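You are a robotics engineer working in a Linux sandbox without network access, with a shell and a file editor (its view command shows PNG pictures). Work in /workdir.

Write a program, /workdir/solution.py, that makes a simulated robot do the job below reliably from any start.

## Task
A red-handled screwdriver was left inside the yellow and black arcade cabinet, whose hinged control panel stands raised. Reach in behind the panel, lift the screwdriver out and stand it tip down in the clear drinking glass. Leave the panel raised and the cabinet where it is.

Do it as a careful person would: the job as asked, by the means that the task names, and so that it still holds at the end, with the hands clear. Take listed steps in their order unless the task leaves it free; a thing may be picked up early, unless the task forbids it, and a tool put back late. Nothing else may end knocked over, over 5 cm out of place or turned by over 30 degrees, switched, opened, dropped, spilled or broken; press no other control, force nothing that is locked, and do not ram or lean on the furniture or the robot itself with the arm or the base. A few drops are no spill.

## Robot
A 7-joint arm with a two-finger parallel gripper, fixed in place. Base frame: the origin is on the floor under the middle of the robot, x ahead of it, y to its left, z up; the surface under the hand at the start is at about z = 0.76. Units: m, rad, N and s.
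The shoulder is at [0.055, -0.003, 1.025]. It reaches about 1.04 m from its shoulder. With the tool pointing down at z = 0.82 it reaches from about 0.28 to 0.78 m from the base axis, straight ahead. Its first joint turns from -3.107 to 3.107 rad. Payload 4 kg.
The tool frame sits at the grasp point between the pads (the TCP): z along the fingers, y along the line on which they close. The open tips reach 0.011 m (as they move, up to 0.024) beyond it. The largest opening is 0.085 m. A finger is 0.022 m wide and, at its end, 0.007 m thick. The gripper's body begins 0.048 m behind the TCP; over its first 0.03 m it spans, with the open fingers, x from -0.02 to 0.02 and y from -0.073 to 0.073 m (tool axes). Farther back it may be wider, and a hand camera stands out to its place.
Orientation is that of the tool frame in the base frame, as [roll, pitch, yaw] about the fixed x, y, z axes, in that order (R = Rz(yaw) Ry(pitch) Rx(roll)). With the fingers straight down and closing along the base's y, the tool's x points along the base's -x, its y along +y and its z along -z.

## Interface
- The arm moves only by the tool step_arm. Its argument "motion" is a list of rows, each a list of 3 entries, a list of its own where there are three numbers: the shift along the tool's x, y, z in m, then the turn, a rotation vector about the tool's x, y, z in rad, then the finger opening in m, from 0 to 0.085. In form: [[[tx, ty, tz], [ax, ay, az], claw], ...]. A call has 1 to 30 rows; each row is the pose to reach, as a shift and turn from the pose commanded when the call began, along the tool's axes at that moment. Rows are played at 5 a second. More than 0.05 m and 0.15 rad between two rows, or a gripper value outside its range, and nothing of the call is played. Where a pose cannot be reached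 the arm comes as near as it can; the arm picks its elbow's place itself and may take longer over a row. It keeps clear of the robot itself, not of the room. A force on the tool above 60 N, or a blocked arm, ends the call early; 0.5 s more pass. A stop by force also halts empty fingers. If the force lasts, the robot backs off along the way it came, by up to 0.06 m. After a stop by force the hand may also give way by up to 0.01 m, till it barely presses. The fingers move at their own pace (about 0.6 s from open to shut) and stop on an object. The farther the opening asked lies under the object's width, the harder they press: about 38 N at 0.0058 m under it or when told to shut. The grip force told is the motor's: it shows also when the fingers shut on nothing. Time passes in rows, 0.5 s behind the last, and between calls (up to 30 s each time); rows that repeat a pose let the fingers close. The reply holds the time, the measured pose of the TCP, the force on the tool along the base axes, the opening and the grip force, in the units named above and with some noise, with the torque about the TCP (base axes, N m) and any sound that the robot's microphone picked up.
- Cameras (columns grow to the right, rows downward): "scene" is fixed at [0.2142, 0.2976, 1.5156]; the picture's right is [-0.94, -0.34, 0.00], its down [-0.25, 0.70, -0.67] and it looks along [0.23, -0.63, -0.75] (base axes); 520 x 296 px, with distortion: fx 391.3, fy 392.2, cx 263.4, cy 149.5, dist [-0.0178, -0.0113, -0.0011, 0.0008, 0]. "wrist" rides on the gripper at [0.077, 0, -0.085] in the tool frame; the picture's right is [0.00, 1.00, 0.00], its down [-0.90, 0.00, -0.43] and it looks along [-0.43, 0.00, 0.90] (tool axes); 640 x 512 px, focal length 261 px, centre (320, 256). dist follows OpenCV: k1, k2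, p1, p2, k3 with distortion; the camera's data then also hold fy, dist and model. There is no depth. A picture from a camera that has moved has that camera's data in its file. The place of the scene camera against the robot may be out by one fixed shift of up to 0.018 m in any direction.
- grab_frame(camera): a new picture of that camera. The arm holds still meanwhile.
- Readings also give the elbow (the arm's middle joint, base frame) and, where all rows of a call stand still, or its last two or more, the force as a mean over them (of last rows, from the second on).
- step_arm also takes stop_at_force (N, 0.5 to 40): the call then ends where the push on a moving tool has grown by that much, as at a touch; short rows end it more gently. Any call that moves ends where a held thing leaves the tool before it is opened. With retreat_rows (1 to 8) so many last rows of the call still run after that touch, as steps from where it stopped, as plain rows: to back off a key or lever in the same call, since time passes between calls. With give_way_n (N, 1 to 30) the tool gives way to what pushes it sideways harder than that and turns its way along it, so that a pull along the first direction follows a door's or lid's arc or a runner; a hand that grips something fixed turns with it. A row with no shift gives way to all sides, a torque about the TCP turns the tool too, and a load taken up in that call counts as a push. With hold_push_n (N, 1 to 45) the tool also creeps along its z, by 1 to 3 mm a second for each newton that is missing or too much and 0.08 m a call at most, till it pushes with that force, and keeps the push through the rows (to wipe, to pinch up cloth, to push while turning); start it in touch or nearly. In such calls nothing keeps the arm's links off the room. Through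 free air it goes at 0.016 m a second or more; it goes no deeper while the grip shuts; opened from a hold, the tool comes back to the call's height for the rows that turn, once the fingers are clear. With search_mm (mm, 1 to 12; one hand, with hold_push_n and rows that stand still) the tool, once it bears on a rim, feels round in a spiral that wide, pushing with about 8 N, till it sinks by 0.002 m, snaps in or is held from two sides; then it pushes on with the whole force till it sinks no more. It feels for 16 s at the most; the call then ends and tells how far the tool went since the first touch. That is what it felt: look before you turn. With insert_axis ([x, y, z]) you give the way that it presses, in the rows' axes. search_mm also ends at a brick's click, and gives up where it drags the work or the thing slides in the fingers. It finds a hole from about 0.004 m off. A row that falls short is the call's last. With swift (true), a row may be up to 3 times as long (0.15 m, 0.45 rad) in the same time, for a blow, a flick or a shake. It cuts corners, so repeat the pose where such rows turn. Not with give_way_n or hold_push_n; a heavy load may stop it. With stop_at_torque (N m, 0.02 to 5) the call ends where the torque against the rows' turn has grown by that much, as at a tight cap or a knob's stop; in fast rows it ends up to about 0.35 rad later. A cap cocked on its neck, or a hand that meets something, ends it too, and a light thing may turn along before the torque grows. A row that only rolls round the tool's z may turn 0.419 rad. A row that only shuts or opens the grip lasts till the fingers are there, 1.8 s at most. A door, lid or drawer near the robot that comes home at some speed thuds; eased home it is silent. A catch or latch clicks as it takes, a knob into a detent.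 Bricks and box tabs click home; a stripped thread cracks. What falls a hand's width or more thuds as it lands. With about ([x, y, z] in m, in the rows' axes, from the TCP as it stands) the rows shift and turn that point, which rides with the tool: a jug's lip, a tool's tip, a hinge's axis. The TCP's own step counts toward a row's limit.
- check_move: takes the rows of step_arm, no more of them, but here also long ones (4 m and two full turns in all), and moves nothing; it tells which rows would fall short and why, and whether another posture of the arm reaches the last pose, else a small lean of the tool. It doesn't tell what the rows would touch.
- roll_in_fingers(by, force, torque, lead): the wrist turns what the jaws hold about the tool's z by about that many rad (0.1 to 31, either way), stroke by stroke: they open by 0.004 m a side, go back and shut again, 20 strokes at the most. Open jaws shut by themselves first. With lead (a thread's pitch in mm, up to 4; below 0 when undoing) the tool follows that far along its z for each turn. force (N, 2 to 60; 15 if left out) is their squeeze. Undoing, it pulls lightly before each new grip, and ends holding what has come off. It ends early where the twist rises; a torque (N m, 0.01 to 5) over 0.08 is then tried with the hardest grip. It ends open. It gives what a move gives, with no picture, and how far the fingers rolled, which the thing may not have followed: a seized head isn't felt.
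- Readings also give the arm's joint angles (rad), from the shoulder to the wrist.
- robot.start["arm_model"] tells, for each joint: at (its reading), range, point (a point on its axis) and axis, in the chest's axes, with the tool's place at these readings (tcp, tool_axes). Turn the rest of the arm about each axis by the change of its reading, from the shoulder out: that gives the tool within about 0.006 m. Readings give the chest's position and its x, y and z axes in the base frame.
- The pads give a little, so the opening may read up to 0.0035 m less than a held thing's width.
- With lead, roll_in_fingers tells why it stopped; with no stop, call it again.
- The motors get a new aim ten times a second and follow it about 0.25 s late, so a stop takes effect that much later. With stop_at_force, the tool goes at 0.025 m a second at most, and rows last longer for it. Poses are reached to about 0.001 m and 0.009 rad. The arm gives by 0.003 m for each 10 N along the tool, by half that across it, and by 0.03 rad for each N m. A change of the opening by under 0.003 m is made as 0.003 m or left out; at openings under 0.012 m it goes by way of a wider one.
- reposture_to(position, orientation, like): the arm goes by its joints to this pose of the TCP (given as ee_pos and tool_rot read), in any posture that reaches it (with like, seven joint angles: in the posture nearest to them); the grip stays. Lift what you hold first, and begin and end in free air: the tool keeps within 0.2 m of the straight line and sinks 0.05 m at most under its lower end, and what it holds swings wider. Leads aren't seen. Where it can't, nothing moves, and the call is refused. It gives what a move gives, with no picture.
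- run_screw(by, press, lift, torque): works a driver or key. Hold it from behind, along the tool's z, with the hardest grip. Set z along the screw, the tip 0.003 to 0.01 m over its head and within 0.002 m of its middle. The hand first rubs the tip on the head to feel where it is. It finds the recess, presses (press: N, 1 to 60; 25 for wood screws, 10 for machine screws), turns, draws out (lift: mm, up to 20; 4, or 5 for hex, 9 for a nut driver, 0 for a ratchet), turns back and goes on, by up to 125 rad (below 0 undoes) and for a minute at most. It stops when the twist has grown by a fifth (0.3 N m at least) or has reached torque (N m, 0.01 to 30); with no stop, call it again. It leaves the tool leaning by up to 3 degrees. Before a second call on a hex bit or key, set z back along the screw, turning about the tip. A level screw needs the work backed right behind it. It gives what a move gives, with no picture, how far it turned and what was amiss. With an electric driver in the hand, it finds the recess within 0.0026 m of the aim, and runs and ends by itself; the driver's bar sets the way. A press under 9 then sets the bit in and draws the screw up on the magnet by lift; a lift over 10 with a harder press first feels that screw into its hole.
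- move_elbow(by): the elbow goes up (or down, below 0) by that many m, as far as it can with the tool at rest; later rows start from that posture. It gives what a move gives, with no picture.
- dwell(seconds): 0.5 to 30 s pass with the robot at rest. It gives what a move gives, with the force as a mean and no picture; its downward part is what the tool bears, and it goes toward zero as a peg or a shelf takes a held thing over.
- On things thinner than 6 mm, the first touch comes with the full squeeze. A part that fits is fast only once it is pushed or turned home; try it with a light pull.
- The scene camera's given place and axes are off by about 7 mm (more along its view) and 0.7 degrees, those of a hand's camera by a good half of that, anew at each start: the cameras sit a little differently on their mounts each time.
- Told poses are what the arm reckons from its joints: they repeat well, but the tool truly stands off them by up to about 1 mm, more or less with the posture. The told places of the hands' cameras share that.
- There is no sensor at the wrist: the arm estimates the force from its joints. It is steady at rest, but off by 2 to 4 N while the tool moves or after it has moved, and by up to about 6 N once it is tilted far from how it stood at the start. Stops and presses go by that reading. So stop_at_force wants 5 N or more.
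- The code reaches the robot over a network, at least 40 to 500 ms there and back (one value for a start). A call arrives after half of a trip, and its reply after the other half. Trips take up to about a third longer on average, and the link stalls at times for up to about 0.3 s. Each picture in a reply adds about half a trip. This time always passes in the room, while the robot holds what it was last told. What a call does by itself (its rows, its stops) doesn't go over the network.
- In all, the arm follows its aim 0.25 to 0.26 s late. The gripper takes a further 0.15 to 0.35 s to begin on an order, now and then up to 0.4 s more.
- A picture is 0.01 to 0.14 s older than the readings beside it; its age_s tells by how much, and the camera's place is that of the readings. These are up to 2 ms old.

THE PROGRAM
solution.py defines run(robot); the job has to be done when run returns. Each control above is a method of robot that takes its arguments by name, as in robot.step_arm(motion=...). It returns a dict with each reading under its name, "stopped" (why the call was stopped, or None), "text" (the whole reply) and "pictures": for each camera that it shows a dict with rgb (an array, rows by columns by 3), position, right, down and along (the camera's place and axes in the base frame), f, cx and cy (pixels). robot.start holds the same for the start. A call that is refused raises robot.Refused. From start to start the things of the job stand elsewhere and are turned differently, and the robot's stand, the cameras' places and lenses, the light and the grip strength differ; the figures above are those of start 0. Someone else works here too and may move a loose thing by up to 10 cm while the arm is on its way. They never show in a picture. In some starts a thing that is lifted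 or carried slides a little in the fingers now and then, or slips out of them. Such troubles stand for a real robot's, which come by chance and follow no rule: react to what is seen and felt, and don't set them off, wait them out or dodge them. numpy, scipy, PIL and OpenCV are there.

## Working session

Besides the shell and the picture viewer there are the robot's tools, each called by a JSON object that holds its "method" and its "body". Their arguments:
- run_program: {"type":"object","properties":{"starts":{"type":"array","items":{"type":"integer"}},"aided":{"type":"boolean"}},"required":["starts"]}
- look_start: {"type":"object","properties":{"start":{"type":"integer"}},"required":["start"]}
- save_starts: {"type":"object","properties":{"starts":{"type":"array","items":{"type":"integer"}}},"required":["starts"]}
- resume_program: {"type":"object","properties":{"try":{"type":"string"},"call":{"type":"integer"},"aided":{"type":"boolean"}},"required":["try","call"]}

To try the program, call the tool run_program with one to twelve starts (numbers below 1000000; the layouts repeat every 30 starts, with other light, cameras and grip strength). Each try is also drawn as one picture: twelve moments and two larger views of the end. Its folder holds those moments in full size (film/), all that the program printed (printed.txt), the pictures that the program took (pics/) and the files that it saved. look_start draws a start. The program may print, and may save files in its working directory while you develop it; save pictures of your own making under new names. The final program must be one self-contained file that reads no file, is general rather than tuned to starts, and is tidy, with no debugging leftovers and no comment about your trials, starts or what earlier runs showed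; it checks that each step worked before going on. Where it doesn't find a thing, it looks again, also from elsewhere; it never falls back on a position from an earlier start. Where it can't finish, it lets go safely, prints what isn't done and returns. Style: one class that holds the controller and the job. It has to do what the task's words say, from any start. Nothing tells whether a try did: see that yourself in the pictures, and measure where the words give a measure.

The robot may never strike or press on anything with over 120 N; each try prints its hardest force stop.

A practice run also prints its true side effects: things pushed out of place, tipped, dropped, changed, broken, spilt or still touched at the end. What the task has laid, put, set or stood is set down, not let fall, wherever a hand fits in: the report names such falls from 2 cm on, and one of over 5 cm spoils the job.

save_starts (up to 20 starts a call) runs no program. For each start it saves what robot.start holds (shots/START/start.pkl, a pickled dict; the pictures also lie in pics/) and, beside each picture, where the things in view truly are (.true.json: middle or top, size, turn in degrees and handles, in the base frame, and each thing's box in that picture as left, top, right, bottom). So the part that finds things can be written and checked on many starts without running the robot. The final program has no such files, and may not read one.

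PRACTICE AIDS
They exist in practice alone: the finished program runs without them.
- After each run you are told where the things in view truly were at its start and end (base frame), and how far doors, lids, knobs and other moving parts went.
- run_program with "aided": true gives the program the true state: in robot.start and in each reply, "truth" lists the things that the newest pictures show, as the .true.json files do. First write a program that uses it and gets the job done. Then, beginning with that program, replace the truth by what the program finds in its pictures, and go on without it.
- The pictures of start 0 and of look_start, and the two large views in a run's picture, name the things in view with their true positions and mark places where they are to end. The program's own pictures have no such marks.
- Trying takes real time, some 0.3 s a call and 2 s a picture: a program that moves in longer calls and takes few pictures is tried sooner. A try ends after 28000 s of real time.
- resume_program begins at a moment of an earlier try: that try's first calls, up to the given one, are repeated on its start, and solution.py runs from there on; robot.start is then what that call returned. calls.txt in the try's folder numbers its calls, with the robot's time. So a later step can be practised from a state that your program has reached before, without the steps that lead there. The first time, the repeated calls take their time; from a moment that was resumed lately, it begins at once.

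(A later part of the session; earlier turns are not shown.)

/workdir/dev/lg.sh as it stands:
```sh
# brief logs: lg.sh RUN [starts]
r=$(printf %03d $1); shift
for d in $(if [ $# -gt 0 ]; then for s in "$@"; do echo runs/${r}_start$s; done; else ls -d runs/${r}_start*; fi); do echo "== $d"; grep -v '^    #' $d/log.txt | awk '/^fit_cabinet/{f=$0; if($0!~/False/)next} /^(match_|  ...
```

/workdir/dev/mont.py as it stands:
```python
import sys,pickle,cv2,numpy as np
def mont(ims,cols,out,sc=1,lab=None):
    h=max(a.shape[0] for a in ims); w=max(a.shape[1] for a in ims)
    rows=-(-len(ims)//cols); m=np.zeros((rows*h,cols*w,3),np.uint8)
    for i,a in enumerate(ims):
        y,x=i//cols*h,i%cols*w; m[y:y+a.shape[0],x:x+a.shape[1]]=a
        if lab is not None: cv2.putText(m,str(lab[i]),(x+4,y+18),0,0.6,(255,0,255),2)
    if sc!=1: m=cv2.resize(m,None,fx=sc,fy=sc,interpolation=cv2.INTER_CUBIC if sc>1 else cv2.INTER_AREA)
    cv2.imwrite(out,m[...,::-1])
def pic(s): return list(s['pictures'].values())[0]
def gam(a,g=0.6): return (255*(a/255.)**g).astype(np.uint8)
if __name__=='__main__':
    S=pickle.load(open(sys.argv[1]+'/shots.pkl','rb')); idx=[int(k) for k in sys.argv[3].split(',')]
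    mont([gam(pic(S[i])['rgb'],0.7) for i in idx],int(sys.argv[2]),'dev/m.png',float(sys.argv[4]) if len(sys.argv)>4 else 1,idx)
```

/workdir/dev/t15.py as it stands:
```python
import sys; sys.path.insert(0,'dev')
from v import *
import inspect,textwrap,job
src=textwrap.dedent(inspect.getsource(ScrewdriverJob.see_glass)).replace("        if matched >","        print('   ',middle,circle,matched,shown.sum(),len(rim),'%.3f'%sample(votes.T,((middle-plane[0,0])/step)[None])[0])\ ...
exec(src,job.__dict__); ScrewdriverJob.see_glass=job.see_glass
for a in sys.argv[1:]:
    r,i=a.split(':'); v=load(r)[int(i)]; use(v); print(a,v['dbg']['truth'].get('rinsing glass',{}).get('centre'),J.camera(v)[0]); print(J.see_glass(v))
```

{"method": "run_program", "body": {"starts": [25,3,5,6,7,10,11,13], "aided": true}}

```text
start 25: the program ran to its end; ended at 197 s after 66 calls; force stops 0; side effects: none; picture: runs/017_start25/film.png
truly, at the start (base frame, m): red nut driver middle [0.186, 0.711, 0.793], turned 0.0 degrees; beaker top [0.018, 0.365, 0.772], turned 49.0 degrees; rinsing glass middle [0.018, 0.365, 0.806], turned 49.0 degrees; nippers handle middle [-0.167, 0.603, 0.767], turned to -0.0 degrees (shut 0.0, open 14.0); coin button middle [0.03, 0.679, 0.875], slid to -0.0 (shut 0.0, open 0.003); blue nippers middle [-0.158, 0.632, 0.767], turned -39.0 degrees; circuit board middle [-0.098, 0.659, 0.769], turned 52.0 degrees
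truly, at the end (base frame, m): red nut driver middle [0.018, 0.358, 0.83], turned 9.0 degrees; beaker top [0.018, 0.365, 0.772], turned 49.0 degrees; joystick middle [0.205, 0.576, 0.888], turned to -0.9 degrees (shut 0.0, open -12.0); arcade control panel middle [0.251, 0.651, 0.893], turned to 75.0 degrees (shut 0.0, open 75.0); y button middle [0.298, 0.66, 0.914], slid to -0.0 (shut 0.0, open 0.003); x button middle [0.331, 0.678, 0.918], slid to -0.0 (shut 0.0, open 0.003); a button middle [0.329, 0.684, 0.881], slid to -0.0 (shut 0.0, open 0.003); l button middle [0.363, 0.698, 0.91], slid to -0.0 (shut 0.0, open 0.003); arcade cabinet middle [0.197, 0.759, 0.959], turned 30.0 degrees; microfibre cloth middle [0.373, 0.403, 0.763], its own corners [[0.203, 0.238, 0.763], [0.527, 0.235, 0.764], [0.535, 0.558, 0.765], [0.212, 0.56, 0.767]], 100% lying open; rinsing glass middle [0.018, 0.365, 0.806], turned 49.0 degrees; usb extension cable middle [0.477, 0.733, 0.769], turned -121.0 degrees; barrel plug middle [-0.067, 0.719, 0.767], turned -49.0 degrees; circuit board middle [-0.098, 0.659, 0.769], turned 52.0 degrees; task lamp switch middle [0.562, 0.546, 0.788], slid to 0.0 (shut 0.0, open 0.007)
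truly, parts that move: nippers handle turns from 0 (shut) to 14 (open) degrees: -0 at the start, -0 to -0 on the way, -0 at the end; coin button slides from 0 (shut) to 3 (open) mm: -0 at the start, -0 to -0 on the way, -0 at the end; joystick turns from 0 (shut) to -12 (open) degrees: -0.9 at the start, -0.9 to -0.9 on the way, -0.9 at the end; arcade control panel turns from 0 (shut) to 75 (open) degrees: 75 at the start, 75 to 75 on the way, 75 at the end; y button slides from 0 (shut) to 3 (open) mm: -0 at the start, -0 to -0 on the way, -0 at the end; x button slides from 0 (shut) to 3 (open) mm: -0 at the start, -0 to -0 on the way, -0 at the end; a button slides from 0 (shut) to 3 (open) mm: -0 at the start, -0 to -0 on the way, -0 at the end; l button slides from 0 (shut) to 3 (open) mm: -0 at the start, -0 to -0 on the way, -0 at the end
The screwdriver stands tip down in the glass.
The cabinet stands in its place with the panel raised.

start 3: the program ran to its end; ended at 207 s after 67 calls; force stops 0; side effects: none; picture: runs/017_start3/film.png
truly, at the start (base frame, m): red nut driver middle [0.661, -0.236, 0.793], turned -90.0 degrees; joystick middle [0.526, -0.255, 0.888], turned to -0.9 degrees (shut 0.0, open -12.0); microfibre cloth middle [0.352, -0.423, 0.763], its own corners [[0.188, -0.253, 0.763], [0.185, -0.577, 0.764], [0.508, -0.585, 0.765], [0.51, -0.262, 0.767]], 100% lying open; rinsing glass middle [0.357, -0.17, 0.806], turned 117.0 degrees; y button middle [0.609, -0.348, 0.914], slid to -0.0 (shut 0.0, open 0.003); arcade control panel middle [0.601, -0.301, 0.893], turned to 75.0 degrees (shut 0.0, open 75.0); x button middle [0.628, -0.381, 0.918], slid to -0.0 (shut 0.0, open 0.003); b button middle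 [0.616, -0.346, 0.876], slid to -0.0 (shut 0.0, open 0.003); a button middle [0.634, -0.379, 0.881], slid to -0.0 (shut 0.0, open 0.003); start button middle [0.596, -0.276, 0.811], slid to -0.0 (shut 0.0, open 0.003)
truly, at the end (base frame, m): red nut driver middle [0.358, -0.177, 0.829], turned 21.0 degrees; joystick middle [0.526, -0.255, 0.888], turned to -0.9 degrees (shut 0.0, open -12.0); arcade control panel middle [0.601, -0.301, 0.893], turned to 75.0 degrees (shut 0.0, open 75.0); y button middle [0.609, -0.348, 0.914], slid to -0.0 (shut 0.0, open 0.003); x button middle [0.628, -0.381, 0.918], slid to -0.0 (shut 0.0, open 0.003); a button middle [0.634, -0.379, 0.881], slid to -0.0 (shut 0.0, open 0.003); l button middle [0.648, -0.413, 0.91], slid to -0.0 (shut 0.0, open 0.003); arcade cabinet middle [0.709, -0.247, 0.959], turned -60.0 degrees; coin button middle [0.629, -0.08, 0.875], slid to -0.0 (shut 0.0, open 0.003); arcade service door middle [0.799, -0.197, 0.962], turned to 0.0 degrees (shut 0.0, open 100.0); screen link lead middle [0.736, -0.036, 0.988]; rinsing glass middle [0.357, -0.17, 0.806], turned 117.0 degrees; microfibre cloth middle [0.352, -0.423, 0.763], its own corners [[0.188, -0.253, 0.763], [0.185, -0.577, 0.764], [0.508, -0.585, 0.765], [0.51, -0.262, 0.767]], 100% lying open; thin white cable middle [0.768, -0.021, 0.865]; speaker cord middle [0.844, -0.467, 1.056]; barrel plug middle [0.669, 0.017, 0.767], turned -139.0 degrees
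truly, parts that move: joystick turns from 0 (shut) to -12 (open) degrees: -0.9 at the start, -0.9 to -0.9 on the way, -0.9 at the end; y button slides from 0 (shut) to 3 (open) mm: -0 at the start, -0 to -0 on the way, -0 at the end; arcade control panel turns from 0 (shut) to 75 (open) degrees: 75 at the start, 75 to 75 on the way, 75 at the end; x button slides from 0 (shut) to 3 (open) mm: -0 at the start, -0 to -0 on the way, -0 at the end; b button slides from 0 (shut) to 3 (open) mm: -0 at the start, -0 to -0 on the way, -0 at the end; a button slides from 0 (shut) to 3 (open) mm: -0 at the start, -0 to -0 on the way, -0 at the end; start button slides from 0 (shut) to 3 (open) mm: -0 at the start, -0 to -0 on the way, -0 at the end; coin button slides from 0 (shut) to 3 (open) mm: -0 at the start, -0 to -0 on the way, -0 at the end
The screwdriver stands tip down in the glass.
The cabinet stands in its place with the panel raised.

start 5: the program ran to its end; ended at 123 s after 40 calls; force stops 0; side effects: none; picture: runs/017_start5/film.png
truly, at the start (base frame, m): red nut driver middle [0.661, -0.236, 0.793], turned -90.0 degrees; beaker top [0.272, -0.107, 0.772], turned 133.0 degrees; coin button middle [0.629, -0.08, 0.875], slid to -0.0 (shut 0.0, open 0.003); screen link lead middle [0.736, -0.036, 0.988]; nippers handle middle [0.553, 0.117, 0.767], turned to -0.0 degrees (shut 0.0, open 14.0); blue nippers middle [0.582, 0.108, 0.767], turned -129.0 degrees; circuit board middle [0.609, 0.048, 0.769], turned -38.0 degrees; video plug middle [0.641, 0.075, 0.768], turned -38.0 degrees; board power plug middle [0.652, 0.059, 0.767], turned -38.0 degrees; board power lead middle [0.68, 0.104, 0.777]; inline switch box middle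 [0.675, 0.121, 0.768], turned 23.0 degrees; barrel plug middle [0.669, 0.017, 0.767], turned -139.0 degrees; thin white cable middle [0.768, -0.021, 0.865]; arcade power cord middle [0.742, 0.179, 0.777]; blue-tied video cable middle [0.75, 0.178, 0.776], turned 176.0 degrees; white jack plug middle [0.761, 0.108, 0.768], turned 171.0 degrees
truly, at the end (base frame, m): red nut driver middle [0.661, -0.236, 0.793], turned -90.0 degrees; beaker top [0.272, -0.107, 0.772], turned 133.0 degrees; microfibre cloth middle [0.352, -0.423, 0.763], its own corners [[0.188, -0.253, 0.763], [0.185, -0.577, 0.764], [0.508, -0.585, 0.765], [0.51, -0.262, 0.767]], 100% lying open; y button middle [0.609, -0.348, 0.914], slid to -0.0 (shut 0.0, open 0.003); joystick middle [0.526, -0.255, 0.888], turned to -0.9 degrees (shut 0.0, open -12.0); x button middle [0.628, -0.381, 0.918], slid to -0.0 (shut 0.0, open 0.003); l button middle [0.648, -0.413, 0.91], slid to -0.0 (shut 0.0, open 0.003); arcade control panel middle [0.601, -0.301, 0.893], turned to 75.0 degrees (shut 0.0, open 75.0); b button middle [0.616, -0.346, 0.876], slid to -0.0 (shut 0.0, open 0.003); a button middle [0.634, -0.379, 0.881], slid to -0.0 (shut 0.0, open 0.003); task lamp switch middle [0.496, -0.612, 0.788], slid to 0.0 (shut 0.0, open 0.007); r button middle [0.654, -0.412, 0.872], slid to -0.0 (shut 0.0, open 0.003); select button middle [0.625, -0.325, 0.811], slid to -0.0 (shut 0.0, open 0.003); start button middle [0.596, -0.276, 0.811], slid to -0.0 (shut 0.0, open 0.003)
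truly, parts that move: coin button slides from 0 (shut) to 3 (open) mm: -0 at the start, -0 to -0 on the way, -0 at the end; nippers handle turns from 0 (shut) to 14 (open) degrees: -0 at the start, -0 to -0 on the way, -0 at the end; joystick turns from 0 (shut) to -12 (open) degrees: -0.9 at the start, -0.9 to -0.9 on the way, -0.9 at the end; arcade control panel turns from 0 (shut) to 75 (open) degrees: 75 at the start, 75 to 75 on the way, 75 at the end; y button slides from 0 (shut) to 3 (open) mm: -0 at the start, -0 to -0 on the way, -0 at the end; x button slides from 0 (shut) to 3 (open) mm: -0 at the start, -0 to -0 on the way, -0 at the end; b button slides from 0 (shut) to 3 (open) mm: -0 at the start, -0 to -0 on the way, -0 at the end; a button slides from 0 (shut) to 3 (open) mm: -0 at the start, -0 to -0 on the way, -0 at the end
Not done: the glass was not found.

start 6: the program ran to its end; ended at 209 s after 66 calls; force stops 0; side effects: none; picture: runs/017_start6/film.png
truly, at the start (base frame, m): red nut driver middle [0.661, -0.236, 0.793], turned -90.0 degrees; joystick middle [0.526, -0.255, 0.888], turned to -0.9 degrees (shut 0.0, open -12.0); y button middle [0.61, -0.348, 0.914], slid to -0.0 (shut 0.0, open 0.003); arcade control panel middle [0.601, -0.301, 0.893], turned to 75.0 degrees (shut 0.0, open 75.0); x button middle [0.628, -0.381, 0.918], slid to -0.0 (shut 0.0, open 0.003); b button middle [0.616, -0.346, 0.876], slid to -0.0 (shut 0.0, open 0.003); microfibre cloth middle [0.353, -0.423, 0.763], its own corners [[0.188, -0.253, 0.763], [0.185, -0.577, 0.764], [0.508, -0.585, 0.765], [0.51, -0.262, 0.767]], 100% lying open; a button middle [0.634, -0.379, 0.881], slid to -0.0 (shut 0.0, open 0.003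); l button middle [0.648, -0.413, 0.91], slid to -0.0 (shut 0.0, open 0.003); start button middle [0.596, -0.276, 0.811], slid to -0.0 (shut 0.0, open 0.003); rinsing glass middle [0.39, -0.091, 0.806], turned -117.0 degrees; r button middle [0.654, -0.411, 0.872], slid to -0.0 (shut 0.0, open 0.003); select button middle [0.625, -0.325, 0.811], slid to -0.0 (shut 0.0, open 0.003); coin button middle [0.629, -0.08, 0.875], slid to -0.0 (shut 0.0, open 0.003); arcade cabinet middle [0.709, -0.247, 0.959], turned -60.0 degrees; task lamp switch middle [0.496, -0.612, 0.788], slid to 0.0 (shut 0.0, open 0.007)
truly, at the end (base frame, m): red nut driver middle [0.39, -0.098, 0.829], turned 2.0 degrees; joystick middle [0.526, -0.255, 0.888], turned to -0.9 degrees (shut 0.0, open -12.0); arcade control panel middle [0.601, -0.301, 0.893], turned to 75.0 degrees (shut 0.0, open 75.0); y button middle [0.61, -0.348, 0.914], slid to -0.0 (shut 0.0, open 0.003); x button middle [0.628, -0.381, 0.918], slid to -0.0 (shut 0.0, open 0.003); a button middle [0.634, -0.379, 0.881], slid to -0.0 (shut 0.0, open 0.003); l button middle [0.648, -0.413, 0.91], slid to -0.0 (shut 0.0, open 0.003); arcade cabinet middle [0.709, -0.247, 0.959], turned -60.0 degrees; coin button middle [0.629, -0.08, 0.875], slid to -0.0 (shut 0.0, open 0.003); screen link lead middle [0.736, -0.036, 0.988]; rinsing glass middle [0.39, -0.091, 0.806], turned -117.0 degrees; microfibre cloth middle [0.353, -0.423, 0.763], its own corners [[0.188, -0.253, 0.763], [0.185, -0.577, 0.764], [0.508, -0.585, 0.765], [0.51, -0.262, 0.767]], 100% lying open; thin white cable middle [0.768, -0.021, 0.865]; speaker cord middle [0.844, -0.467, 1.056]; barrel plug middle [0.669, 0.017, 0.767], turned -139.0 degrees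; circuit board middle [0.609, 0.048, 0.769], turned -38.0 degrees
truly, parts that move: joystick turns from 0 (shut) to -12 (open) degrees: -0.9 at the start, -0.9 to -0.9 on the way, -0.9 at the end; y button slides from 0 (shut) to 3 (open) mm: -0 at the start, -0 to -0 on the way, -0 at the end; arcade control panel turns from 0 (shut) to 75 (open) degrees: 75 at the start, 75 to 75 on the way, 75 at the end; x button slides from 0 (shut) to 3 (open) mm: -0 at the start, -0 to -0 on the way, -0 at the end; b button slides from 0 (shut) to 3 (open) mm: -0 at the start, -0 to -0 on the way, -0 at the end; a button slides from 0 (shut) to 3 (open) mm: -0 at the start, -0 to -0 on the way, -0 at the end; l button slides from 0 (shut) to 3 (open) mm: -0 at the start, -0 to -0 on the way, -0 at the end; start button slides from 0 (shut) to 3 (open) mm: -0 at the start, -0 to -0 on the way, -0 at the end
The screwdriver stands tip down in the glass.
The cabinet stands in its place with the panel raised.

start 7: the program ran to its end; ended at 355 s after 144 calls; force stops 0; side effects: none; picture: runs/017_start7/film.png
truly, at the start (base frame, m): red nut driver middle [0.661, -0.236, 0.793], turned -90.0 degrees; beaker top [0.397, -0.148, 0.772], turned -15.0 degrees; coin button middle [0.629, -0.08, 0.875], slid to -0.0 (shut 0.0, open 0.003); circuit board middle [0.609, 0.048, 0.769], turned -38.0 degrees; rinsing glass middle [0.397, -0.148, 0.806], turned -15.0 degrees; nippers handle middle [0.553, 0.117, 0.767], turned to -0.0 degrees (shut 0.0, open 14.0); blue nippers middle [0.582, 0.108, 0.767], turned -129.0 degrees; joystick middle [0.526, -0.255, 0.888], turned to -0.9 degrees (shut 0.0, open -12.0); video plug middle [0.641,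 0.075, 0.768], turned -38.0 degrees; board power plug middle [0.652, 0.06, 0.767], turned -38.0 degrees; barrel plug middle [0.669, 0.017, 0.767], turned -139.0 degrees; thin white cable middle [0.768, -0.021, 0.865]; board power lead middle [0.68, 0.104, 0.777]; inline switch box middle [0.675, 0.121, 0.768], turned 23.0 degrees; arcade control panel middle [0.601, -0.301, 0.893], turned to 75.0 degrees (shut 0.0, open 75.0); arcade cabinet middle [0.709, -0.247, 0.959], turned -60.0 degrees
truly, at the end (base frame, m): red nut driver middle [0.661, -0.236, 0.793], turned -90.0 degrees; arcade control panel middle [0.601, -0.301, 0.893], turned to 75.0 degrees (shut 0.0, open 75.0); joystick middle [0.526, -0.255, 0.888], turned to -0.9 degrees (shut 0.0, open -12.0); arcade cabinet middle [0.709, -0.247, 0.959], turned -60.0 degrees; rinsing glass middle [0.397, -0.148, 0.806], turned -15.0 degrees; exit button middle [0.819, -0.397, 0.875], slid to -0.0 (shut 0.0, open 0.003); speaker cord middle [0.844, -0.467, 1.056]; circuit board middle [0.609, 0.048, 0.769], turned -38.0 degrees; video plug middle [0.641, 0.075, 0.768], turned -38.0 degrees; blue nippers middle [0.582, 0.108, 0.767], turned -129.0 degrees; nippers handle middle [0.553, 0.117, 0.767], turned to -0.0 degrees (shut 0.0, open 14.0); microfibre cloth middle [0.353, -0.423, 0.763], its own corners [[0.188, -0.253, 0.763], [0.185, -0.577, 0.764], [0.508, -0.585, 0.765], [0.51, -0.262, 0.767]], 100% lying open; braided cable middle [0.785, 0.081, 0.777]; arcade video cord middle [0.792, 0.083, 0.784]
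truly, parts that move: coin button slides from 0 (shut) to 3 (open) mm: -0 at the start, -0 to -0 on the way, -0 at the end; nippers handle turns from 0 (shut) to 14 (open) degrees: -0 at the start, -0 to -0 on the way, -0 at the end; joystick turns from 0 (shut) to -12 (open) degrees: -0.9 at the start, -0.9 to -0.9 on the way, -0.9 at the end; arcade control panel turns from 0 (shut) to 75 (open) degrees: 75 at the start, 75 to 75 on the way, 75 at the end; y button slides from 0 (shut) to 3 (open) mm: -0 at the start, -0 to -0 on the way, -0 at the end; x button slides from 0 (shut) to 3 (open) mm: -0 at the start, -0 to -0 on the way, -0 at the end; b button slides from 0 (shut) to 3 (open) mm: -0 at the start, -0 to -0 on the way, -0 at the end; a button slides from 0 (shut) to 3 (open) mm: -0 at the start, -0 to -0 on the way, -0 at the end
Not done: the screwdriver could not be brought into the glass.

start 10: the program ran to its end; ended at 202 s after 64 calls; force stops 0; side effects: none; picture: runs/017_start10/film.png
truly, at the start (base frame, m): red nut driver middle [0.661, -0.186, 0.793], turned -90.0 degrees; beaker top [0.387, -0.025, 0.772], turned 42.0 degrees; coin button middle [0.629, -0.03, 0.875], slid to -0.0 (shut 0.0, open 0.003); rinsing glass middle [0.387, -0.025, 0.806], turned 42.0 degrees; screen link lead middle [0.736, 0.014, 0.988]; nippers handle middle [0.553, 0.167, 0.767], turned to -0.0 degrees (shut 0.0, open 14.0); blue nippers middle [0.582, 0.158, 0.767], turned -129.0 degrees; circuit board middle [0.609, 0.098, 0.769], turned -38.0 degrees; video plug middle [0.641, 0.125, 0.768], turned -38.0 degrees; joystick middle [0.526, -0.205, 0.888], turned to -0.9 degrees (shut 0.0, open -12.0); board power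 plug middle [0.652, 0.109, 0.767], turned -38.0 degrees; barrel plug middle [0.669, 0.067, 0.767], turned -139.0 degrees; board power lead middle [0.68, 0.154, 0.777]; inline switch box middle [0.675, 0.171, 0.768], turned 23.0 degrees; thin white cable middle [0.768, 0.029, 0.865]; arcade control panel middle [0.601, -0.251, 0.893], turned to 75.0 degrees (shut 0.0, open 75.0)
truly, at the end (base frame, m): red nut driver middle [0.387, -0.017, 0.83], turned 97.0 degrees; joystick middle [0.526, -0.205, 0.888], turned to -0.9 degrees (shut 0.0, open -12.0); arcade control panel middle [0.601, -0.251, 0.893], turned to 75.0 degrees (shut 0.0, open 75.0); y button middle [0.609, -0.298, 0.914], slid to -0.0 (shut 0.0, open 0.003); x button middle [0.628, -0.331, 0.918], slid to -0.0 (shut 0.0, open 0.003); b button middle [0.616, -0.296, 0.876], slid to -0.0 (shut 0.0, open 0.003); a button middle [0.634, -0.329, 0.881], slid to -0.0 (shut 0.0, open 0.003); l button middle [0.648, -0.363, 0.91], slid to -0.0 (shut 0.0, open 0.003); arcade cabinet middle [0.709, -0.197, 0.959], turned -60.0 degrees; rinsing glass middle [0.387, -0.025, 0.806], turned 42.0 degrees; microfibre cloth middle [0.353, -0.373, 0.763], its own corners [[0.188, -0.203, 0.763], [0.185, -0.527, 0.764], [0.508, -0.535, 0.765], [0.51, -0.212, 0.767]], 100% lying open; barrel plug middle [0.669, 0.067, 0.767], turned -139.0 degrees; circuit board middle [0.609, 0.098, 0.769], turned -38.0 degrees; usb extension cable middle [0.683, -0.477, 0.769], turned 149.0 degrees
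truly, parts that move: coin button slides from 0 (shut) to 3 (open) mm: -0 at the start, -0 to -0 on the way, -0 at the end; nippers handle turns from 0 (shut) to 14 (open) degrees: -0 at the start, -0 to -0 on the way, -0 at the end; joystick turns from 0 (shut) to -12 (open) degrees: -0.9 at the start, -0.9 to -0.9 on the way, -0.9 at the end; arcade control panel turns from 0 (shut) to 75 (open) degrees: 75 at the start, 75 to 75 on the way, 75 at the end; y button slides from 0 (shut) to 3 (open) mm: -0 at the start, -0 to -0 on the way, -0 at the end; b button slides from 0 (shut) to 3 (open) mm: -0 at the start, -0 to -0 on the way, -0 at the end; x button slides from 0 (shut) to 3 (open) mm: -0 at the start, -0 to -0 on the way, -0 at the end; a button slides from 0 (shut) to 3 (open) mm: -0 at the start, -0 to -0 on the way, -0 at the end
The screwdriver stands tip down in the glass.
The cabinet stands in its place with the panel raised.

start 11: the program ran to its end; ended at 213 s after 72 calls; force stops 0; side effects: none; picture: runs/017_start11/film.png
truly, at the start (base frame, m): red nut driver middle [0.661, -0.336, 0.793], turned -90.0 degrees; beaker top [0.276, -0.178, 0.772], turned -1.0 degrees; microfibre cloth middle [0.352, -0.523, 0.763], its own corners [[0.187, -0.353, 0.763], [0.185, -0.677, 0.764], [0.508, -0.685, 0.765], [0.51, -0.362, 0.767]], 100% lying open; rinsing glass middle [0.276, -0.178, 0.806], turned -1.0 degrees; joystick middle [0.526, -0.355, 0.888], turned to -0.9 degrees (shut 0.0, open -12.0)
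truly, at the end (base frame, m): red nut driver middle [0.274, -0.185, 0.829], turned 176.0 degrees; joystick middle [0.526, -0.355, 0.888], turned to -0.9 degrees (shut 0.0, open -12.0); arcade control panel middle [0.601, -0.401, 0.893], turned to 75.0 degrees (shut 0.0, open 75.0); y button middle [0.609, -0.448, 0.914], slid to -0.0 (shut 0.0, open 0.003); x button middle [0.628, -0.481, 0.918], slid to -0.0 (shut 0.0, open 0.003); a button middle [0.634, -0.479, 0.881], slid to -0.0 (shut 0.0, open 0.003); arcade cabinet middle [0.709, -0.347, 0.959], turned -60.0 degrees; coin button middle [0.629, -0.18, 0.875], slid to -0.0 (shut 0.0, open 0.003); l button middle [0.648, -0.513, 0.91], slid to -0.0 (shut 0.0, open 0.003); arcade service door middle [0.799, -0.297, 0.962], turned to 0.0 degrees (shut 0.0, open 100.0); screen link lead middle [0.736, -0.136, 0.988]; microfibre cloth middle [0.352, -0.523, 0.763], its own corners [[0.187, -0.353, 0.763], [0.185, -0.677, 0.764], [0.508, -0.685, 0.765], [0.51, -0.362, 0.767]], 100% lying open; thin white cable middle [0.768, -0.121, 0.865]; rinsing glass middle [0.276, -0.178, 0.806], turned -1.0 degrees; speaker cord middle [0.844, -0.567, 1.056]; barrel plug middle [0.669, -0.083, 0.767], turned -139.0 degrees
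truly, parts that move: joystick turns from 0 (shut) to -12 (open) degrees: -0.9 at the start, -0.9 to -0.9 on the way, -0.9 at the end; arcade control panel turns from 0 (shut) to 75 (open) degrees: 75 at the start, 75 to 75 on the way, 75 at the end; coin button slides from 0 (shut) to 3 (open) mm: -0 at the start, -0 to -0 on the way, -0 at the end; start button slides from 0 (shut) to 3 (open) mm: -0 at the start, -0 to -0 on the way, -0 at the end; select button slides from 0 (shut) to 3 (open) mm: -0 at the start, -0 to -0 on the way, -0 at the end; y button slides from 0 (shut) to 3 (open) mm: -0 at the start, -0 to -0 on the way, -0 at the end; b button slides from 0 (shut) to 3 (open) mm: -0 at the start, -0 to -0 on the way, -0 at the end; x button slides from 0 (shut) to 3 (open) mm: -0 at the start, -0 to -0 on the way, -0 at the end
The screwdriver stands tip down in the glass.
The cabinet stands in its place with the panel raised.

start 13: the program ran to its end; ended at 184 s after 67 calls; force stops 0; side effects: none; picture: runs/017_start13/film.png
truly, at the start (base frame, m): red nut driver middle [0.661, -0.236, 0.793], turned -90.0 degrees; joystick middle [0.526, -0.255, 0.888], turned to -0.9 degrees (shut 0.0, open -12.0); microfibre cloth middle [0.352, -0.423, 0.763], its own corners [[0.188, -0.253, 0.763], [0.185, -0.577, 0.764], [0.508, -0.585, 0.765], [0.51, -0.262, 0.767]], 100% lying open; rinsing glass middle [0.384, -0.173, 0.806], turned -59.0 degrees; y button middle [0.609, -0.348, 0.914], slid to -0.0 (shut 0.0, open 0.003); arcade control panel middle [0.601, -0.301, 0.893], turned to 75.0 degrees (shut 0.0, open 75.0); x button middle [0.628, -0.381, 0.918], slid to -0.0 (shut 0.0, open 0.003); b button middle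 [0.616, -0.346, 0.876], slid to -0.0 (shut 0.0, open 0.003); a button middle [0.634, -0.379, 0.881], slid to -0.0 (shut 0.0, open 0.003); l button middle [0.648, -0.413, 0.91], slid to -0.0 (shut 0.0, open 0.003); start button middle [0.596, -0.276, 0.811], slid to -0.0 (shut 0.0, open 0.003); r button middle [0.654, -0.412, 0.872], slid to -0.0 (shut 0.0, open 0.003); select button middle [0.625, -0.325, 0.811], slid to -0.0 (shut 0.0, open 0.003); task lamp switch middle [0.496, -0.612, 0.788], slid to 0.0 (shut 0.0, open 0.007)
truly, at the end (base frame, m): red nut driver middle [0.384, -0.166, 0.83], turned -163.0 degrees; beaker top [0.384, -0.173, 0.772], turned -59.0 degrees; joystick middle [0.526, -0.255, 0.888], turned to -0.9 degrees (shut 0.0, open -12.0); arcade control panel middle [0.601, -0.301, 0.893], turned to 75.0 degrees (shut 0.0, open 75.0); y button middle [0.609, -0.348, 0.914], slid to -0.0 (shut 0.0, open 0.003); x button middle [0.628, -0.381, 0.918], slid to -0.0 (shut 0.0, open 0.003); a button middle [0.634, -0.379, 0.881], slid to -0.0 (shut 0.0, open 0.003); l button middle [0.648, -0.413, 0.91], slid to -0.0 (shut 0.0, open 0.003); arcade cabinet middle [0.709, -0.247, 0.959], turned -60.0 degrees; coin button middle [0.629, -0.08, 0.875], slid to -0.0 (shut 0.0, open 0.003); rinsing glass middle [0.384, -0.173, 0.806], turned -59.0 degrees; screen link lead middle [0.736, -0.036, 0.988]; microfibre cloth middle [0.352, -0.423, 0.763], its own corners [[0.188, -0.253, 0.763], [0.185, -0.577, 0.764], [0.508, -0.585, 0.765], [0.51, -0.262, 0.767]], 100% lying open; thin white cable middle [0.768, -0.021, 0.865]; speaker cord middle [0.844, -0.467, 1.056]; barrel plug middle [0.669, 0.017, 0.767], turned -139.0 degrees
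truly, parts that move: joystick turns from 0 (shut) to -12 (open) degrees: -0.9 at the start, -0.9 to -0.9 on the way, -0.9 at the end; y button slides from 0 (shut) to 3 (open) mm: -0 at the start, -0 to -0 on the way, -0 at the end; arcade control panel turns from 0 (shut) to 75 (open) degrees: 75 at the start, 75 to 75 on the way, 75 at the end; x button slides from 0 (shut) to 3 (open) mm: -0 at the start, -0 to -0 on the way, -0 at the end; b button slides from 0 (shut) to 3 (open) mm: -0 at the start, -0 to -0 on the way, -0 at the end; a button slides from 0 (shut) to 3 (open) mm: -0 at the start, -0 to -0 on the way, -0 at the end; l button slides from 0 (shut) to 3 (open) mm: -0 at the start, -0 to -0 on the way, -0 at the end; start button slides from 0 (shut) to 3 (open) mm: -0 at the start, -0 to -0 on the way, -0 at the end
The screwdriver stands tip down in the glass.
The cabinet stands in its place with the panel raised.
```

```bash
cd /workdir; sh dev/lg.sh 17 5 | head -40; grep "look V" runs/017_start5/log.txt | head -30; sh dev/lg.sh 17 7 | head -24
```

```text
== runs/017_start5
fit_cabinet ([5]) -> True [0.6143 -0.3006 0.5160][0.0050 -0.0001 0.0005 0.0044 -0.0051 -0.0005] 0.4s
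see_glass (V7) -> None  0.1s
see_glass (V8) -> None  0.2s
see_glass (V9) -> None  0.1s
see_glass (V10) -> None  0.1s
see_glass (V11) -> None  0.1s
see_glass (V12) -> None  0.1s
see_glass (V13) -> None  0.1s
see_glass (V14) -> None  0.1s
see_glass (V15) -> None  0.1s
lay_down () -> None  0.0s
  look V0 scene #4 ([0.661, -0.236, 0.793], 87) [0.272, -0.107, 0.806]
  look V1 wrist #8 ([0.661, -0.236, 0.793], 87) [0.272, -0.107, 0.806]
  look V2 scene #9 ([0.661, -0.236, 0.793], 87) [0.272, -0.107, 0.806]
  look V3 wrist #11 ([0.661, -0.236, 0.793], 87) [0.272, -0.107, 0.806]
  look V4 wrist #13 ([0.661, -0.236, 0.793], 87) 
  look V5 wrist #15 ([0.661, -0.236, 0.793], 87) 
  look V6 wrist #17 ([0.661, -0.236, 0.793], 87) 
  look V7 wrist #20 ([0.661, -0.236, 0.793], 87) [0.272, -0.107, 0.806]
  look V8 wrist #22 ([0.661, -0.236, 0.793], 87) [0.272, -0.107, 0.806]
  look V9 wrist #25 ([0.661, -0.236, 0.793], 87) [0.272, -0.107, 0.806]
  look V10 wrist #27 ([0.661, -0.236, 0.793], 87) [0.272, -0.107, 0.806]
  look V11 wrist #29 ([0.661, -0.236, 0.793], 87) [0.272, -0.107, 0.806]
  look V12 wrist #32 ([0.661, -0.236, 0.793], 87) [0.272, -0.107, 0.806]
  look V13 wrist #34 ([0.661, -0.236, 0.793], 87) [0.272, -0.107, 0.806]
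  look V14 wrist #37 ([0.661, -0.236, 0.793], 87) 
  look V15 wrist #40 ([0.661, -0.236, 0.793], 87) 
== runs/017_start7
fit_cabinet ((V1,V3)) -> True [0.6179 -0.2983 0.5235][-0.0003 0.0006 0.0039 0.0008 -0.0012 -0.0001] 0.1s
!! STOP None | t: 34.0 ee_pos: [0.5666, -0.2422, 1.0418] tool_rot: [-3.111, -0.237, 0.009] ft_force: [0.8, -0.7, -1.5] moment: [0.06, 0.01, 0.08] opening: 0.0404 grasp_fo
!! STOP None | t: 35.0 ee_pos: [0.5665, -0.2423, 1.0422] tool_rot: [-3.11, -0.237, 0.017] ft_force: [0.2, 1.1, -1.8] moment: [-0.24, -0.01, 0.02] opening: 0.0404 grasp_fo
travel (([0.6012 -0.3038 1.0279],R)) -> False  4.9s
fit_cabinet ((V1,V3,V4,V5)) -> True [0.6156 -0.2999 0.5226][-0.0018 0.0028 0.0033 0.0006 -0.0006 0.0017] 0.3s
see_glass (V6) -> [0.3979 -0.1480]  0.2s
see_glass (V7) -> [0.3977 -0.1480]  0.1s
see_driver (V8) -> ([0.5945 -0.2347 0.7967],[0.9987 -0.0120 -0.0499]) centre [0.6614 -0.2355 0.7933] 0.4s
plan_grasp () -> (0.0690,[-0.5299 0.1251 0.0450],0.0045)  7.3s
!! STOP None | t: 70.2 ee_pos: [0.5697, -0.2102, 1.0299] tool_rot: [-2.911, -0.108, -0.584] ft_force: [-0.7, -0.2, 0.5] moment: [0.02, -0.1, -0.07] opening: 0.0356 grasp_
!! STOP None | t: 71.1 ee_pos: [0.5719, -0.2102, 1.0314] tool_rot: [-2.911, -0.11, -0.584] ft_force: [-1.4, -1.0, -0.1] moment: [0.13, -0.21, -0.01] opening: 0.0356 grasp
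travel (([0.6510 -0.2446 1.0307],R)) -> False  4.4s
pick_up () -> None held None 23.1s
lay_down () -> None  0.0s
plan_grasp () -> (0.0690,[-0.5299 0.1251 0.0450],0.0045)  6.9s
!! STOP None | t: 80.8 ee_pos: [0.5746, -0.209, 1.0311] tool_rot: [-2.911, -0.11, -0.574] ft_force: [0.5, -0.1, -2.6] moment: [0.04, 0.03, 0.06] opening: 0.0356 grasp_for
!! STOP None | t: 81.7 ee_pos: [0.577, -0.2094, 1.0321] tool_rot: [-2.917, -0.118, -0.564] ft_force: [0.3, 1.4, -1.8] moment: [-0.17, 0.0, -0.07] opening: 0.0356 grasp_fo
travel (([0.6510 -0.2446 1.0307],R)) -> False  3.0s
pick_up () -> None held None 17.6s
lay_down () -> None  0.0s
plan_grasp () -> (0.0690,[-0.5299 0.1251 0.0450],0.0045)  7.1s
!! STOP None | t: 91.3 ee_pos: [0.5793, -0.209, 1.0323] tool_rot: [-2.917, -0.117, -0.566] ft_force: [0.5, 0.7, -0.7] moment: [-0.14, 0.01, 0.02] opening: 0.0356 grasp_fo
!! STOP None | t: 92.2 ee_pos: [0.5824, -0.2087, 1.0323] tool_rot: [-2.927, -0.119, -0.564] ft_force: [1.7, 0.6, 0.2] moment: [-0.13, 0.18, -0.06] opening: 0.0356 grasp_f
```

```bash
cd /workdir; python dev/v.py 2 0.9 17.5:7 17.5:8 17.5:10 17.5:3; python dev/t15.py 17.5:7 17.5:8 17.5:10; grep "^    #" runs/017_start7/log.txt | sed -n '1,24p' | cut -c1-200; grep STOP runs/017_start7/log.txt | wc -l;  grep -c STOP runs/017_*/log.txt
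```

```text
17.5:7 [0.272, -0.107, 0.806] [ 0.4444 -0.1617  1.1701]
    [0.6624 0.0303] [0.6618 0.031  0.0377] 19 54 38 0.038
    [0.6684 0.0583] [0.6679 0.0583 0.0376] 8 42 15 0.032
    [0.6004 0.0083] [0.6028 0.0074 0.0377] 16 72 31 0.031
    [ 0.6324 -0.0097] [ 0.6321 -0.0114  0.0378] 9 64 17 0.030
    [ 0.5264 -0.0057] [ 0.5258 -0.0071  0.0378] 8 72 13 0.028
    [ 0.2264 -0.4017] [ 0.2262 -0.4014  0.0378] 13 50 13 0.028
None
17.5:8 [0.272, -0.107, 0.806] [0.4681 0.0839 1.1702]
    [0.5161 0.4219] [0.5166 0.4224 0.0377] 25 35 34 0.071
    [ 0.5701 -0.0101] [ 0.5709 -0.0107  0.0379] 21 72 39 0.034
    [ 0.5461 -0.0221] [ 0.5451 -0.0223  0.0381] 16 72 22 0.032
    [0.5501 0.0159] [0.5485 0.0142 0.038 ] 13 72 23 0.031
    [ 0.4841 -0.2241] [ 0.4846 -0.2238  0.0378] 10 72 16 0.029
    [0.5341 0.0879] [0.5355 0.0884 0.038 ] 16 72 28 0.028
None
17.5:10 [0.272, -0.107, 0.806] [ 0.417  -0.1498  1.1697]
    [ 0.273  -0.1078] [ 0.2733 -0.1069  0.0378] 24 24 24 0.044
    [ 0.209  -0.3938] [ 0.2076 -0.3923  0.0378] 15 58 15 0.035
    [0.657  0.0342] [0.657  0.0339 0.0378] 21 38 32 0.035
    [0.597  0.0142] [0.5965 0.0109 0.038 ] 19 72 37 0.029
    [ 0.533  -0.0718] [ 0.5349 -0.0736  0.0381] 16 72 20 0.028
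    [ 0.191  -0.3098] [ 0.1937 -0.3077  0.0378] 7 28 10 0.028
None
    #1 t2.7 1  [0.4826, 0.0016, 1.0173] F [0.2, 0.2, 0.2] w 0.0404 q [-0.79, 0.74, -1.48, 1.57, 0.74, 1.52, 2.44] e [0.25, -0.21, 1.34]
    #2 t3.5 1  [0.4825, 0.0016, 1.0173] F [0.1, 0.2, 0.1] w 0.0404 q [-0.79, 0.74, -1.48, 1.57, 0.74, 1.52, 2.44] e [0.25, -0.21, 1.34]
    #3 t5.4 7  [0.44, 0.0015, 1.0999] F [2.3, -0.3, -1.4] w 0.0404 q [-0.91, 0.61, -1.62, 1.48, 0.61, 1.67, 2.49] e [0.2, -0.19, 1.37]
    #5 t14.1 25  [0.4374, -0.089, 1.1099] F [0.0, -1.5, 0.0] w 0.0404 q [-1.82, 0.2, -1.8, 1.74, 0.28, 1.14, 1.4] e [0.03, -0.07, 1.44]
    #6 t19.6 25  [0.4133, -0.178, 1.1185] F [0.7, -0.6, 0.6] w 0.0404 q [-2.66, 0.32, -2.41, 2.02, 0.48, 0.74, -0.24] e [-0.06, -0.04, 1.43]
    #7 t21.2 5  [0.4082, -0.1883, 1.12] F [1.5, 0.2, -1.6] w 0.0404 q [-2.67, 0.35, -2.42, 2.05, 0.56, 0.71, -0.5] e [-0.07, -0.05, 1.42]
    #10 t31.3 13  [0.5473, -0.2185, 1.0467] F [1.0, 0.2, -1.0] w 0.0404 q [-3.02, -0.52, -2.07, 1.45, -0.7, 1.25, 0.62] e [0.27, 0.04, 1.39]
    #12 t34.0 25  [0.5666, -0.2422, 1.0418] F [0.8, -0.7, -1.5] w 0.0404 q [-3.06, -0.93, -1.5, 1.25, -1.21, 1.77, 1.23] e [0.4, 0.04, 1.27]
    #13 t35.0 18  [0.5665, -0.2423, 1.0422] F [0.2, 1.1, -1.8] w 0.0404 q [-3.06, -0.92, -1.51, 1.25, -1.21, 1.77, 1.24] e [0.4, 0.04, 1.27]
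    #14 t37.9 10  [0.5903, -0.2219, 1.0266] F [0.5, 0.9, -3.0] w 0.0404 q [-3.06, -0.96, -1.63, 1.02, -1.03, 1.78, 0.62] e [0.41, 0.04, 1.26]
    #16 t43.6 23  [0.5931, -0.1713, 0.9995] F [-0.5, 1.5, -1.5] w 0.0404 q [-2.9, -1.04, -1.49, 1.16, -1.11, 1.78, -0.65] e [0.41, 0.1, 1.23]
    #18 t49.6 25  [0.3812, -0.1341, 1.0741] F [-0.2, -0.4, -0.8] w 0.0404 q [-2.36, -0.56, -1.24, 1.75, -0.61, 1.5, 0.77] e [0.21, 0.17, 1.38]
    #19 t50.6 2  [0.3813, -0.1342, 1.0751] F [-0.7, -0.4, -1.2] w 0.0404 q [-2.36, -0.56, -1.24, 1.75, -0.61, 1.5, 0.77] e [0.21, 0.17, 1.38]
    #21 t52.6 6  [0.3392, -0.1223, 1.0157] F [2.8, -0.4, -0.3] w 0.0404 q [-2.26, -0.58, -1.16, 2.0, -0.63, 1.33, 0.87] e [0.2, 0.19, 1.37]
    #23 t57.9 21  [0.5759, -0.2062, 1.0196] F [0.5, -0.6, -1.6] w 0.0404 q [-3.03, -0.99, -1.58, 1.06, -1.05, 1.83, 0.64] e [0.41, 0.05, 1.25]
    #25 t66.3 1  [0.576, -0.2063, 1.0196] F [0.4, -0.5, -1.6] w 0.0356 q [-3.03, -0.99, -1.58, 1.06, -1.05, 1.83, 0.64] e [0.41, 0.05, 1.25]
    #26 t67.0 1  [0.576, -0.2063, 1.0196] F [0.3, -0.6, -1.5] w 0.0356 q [-3.03, -0.99, -1.58, 1.06, -1.05, 1.83, 0.64] e [0.41, 0.05, 1.25]
    #27 t70.2 18  [0.5697, -0.2102, 1.0299] F [-0.7, -0.2, 0.5] w 0.0356 q [-3.06, -0.93, -1.56, 1.25, -1.21, 1.82, 0.61] e [0.4, 0.04, 1.27]
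    #28 t71.1 7  [0.5719, -0.2102, 1.0314] F [-1.4, -1.0, -0.1] w 0.0356 q [-3.06, -0.92, -1.56, 1.24, -1.21, 1.82, 0.6] e [0.4, 0.04, 1.27]
    #29 t79.1 1  [0.5718, -0.2102, 1.0314] F [-1.3, -0.9, -0.1] w 0.0356 q [-3.06, -0.92, -1.56, 1.24, -1.21, 1.82, 0.6] e [0.4, 0.04, 1.27]
    #30 t79.8 1  [0.5718, -0.2102, 1.0314] F [-1.4, -1.0, -0.1] w 0.0356 q [-3.06, -0.92, -1.56, 1.24, -1.21, 1.82, 0.6] e [0.4, 0.04, 1.27]
    #31 t80.8 7  [0.5746, -0.209, 1.0311] F [0.5, -0.1, -2.6] w 0.0356 q [-3.06, -0.93, -1.57, 1.23, -1.22, 1.82, 0.6] e [0.4, 0.04, 1.27]
    #32 t81.7 7  [0.577, -0.2094, 1.0321] F [0.3, 1.4, -1.8] w 0.0356 q [-3.06, -0.93, -1.57, 1.23, -1.22, 1.82, 0.61] e [0.4, 0.04, 1.27]
    #33 t89.6 1  [0.5769, -0.2095, 1.0321] F [0.4, 1.5, -1.8] w 0.0356 q [-3.06, -0.93, -1.57, 1.23, -1.22, 1.82, 0.61] e [0.4, 0.04, 1.27]
62
runs/017_start10/log.txt:1
runs/017_start11/log.txt:2
runs/017_start13/log.txt:0
runs/017_start25/log.txt:0
runs/017_start3/log.txt:0
runs/017_start5/log.txt:0
runs/017_start6/log.txt:0
runs/017_start7/log.txt:62
```

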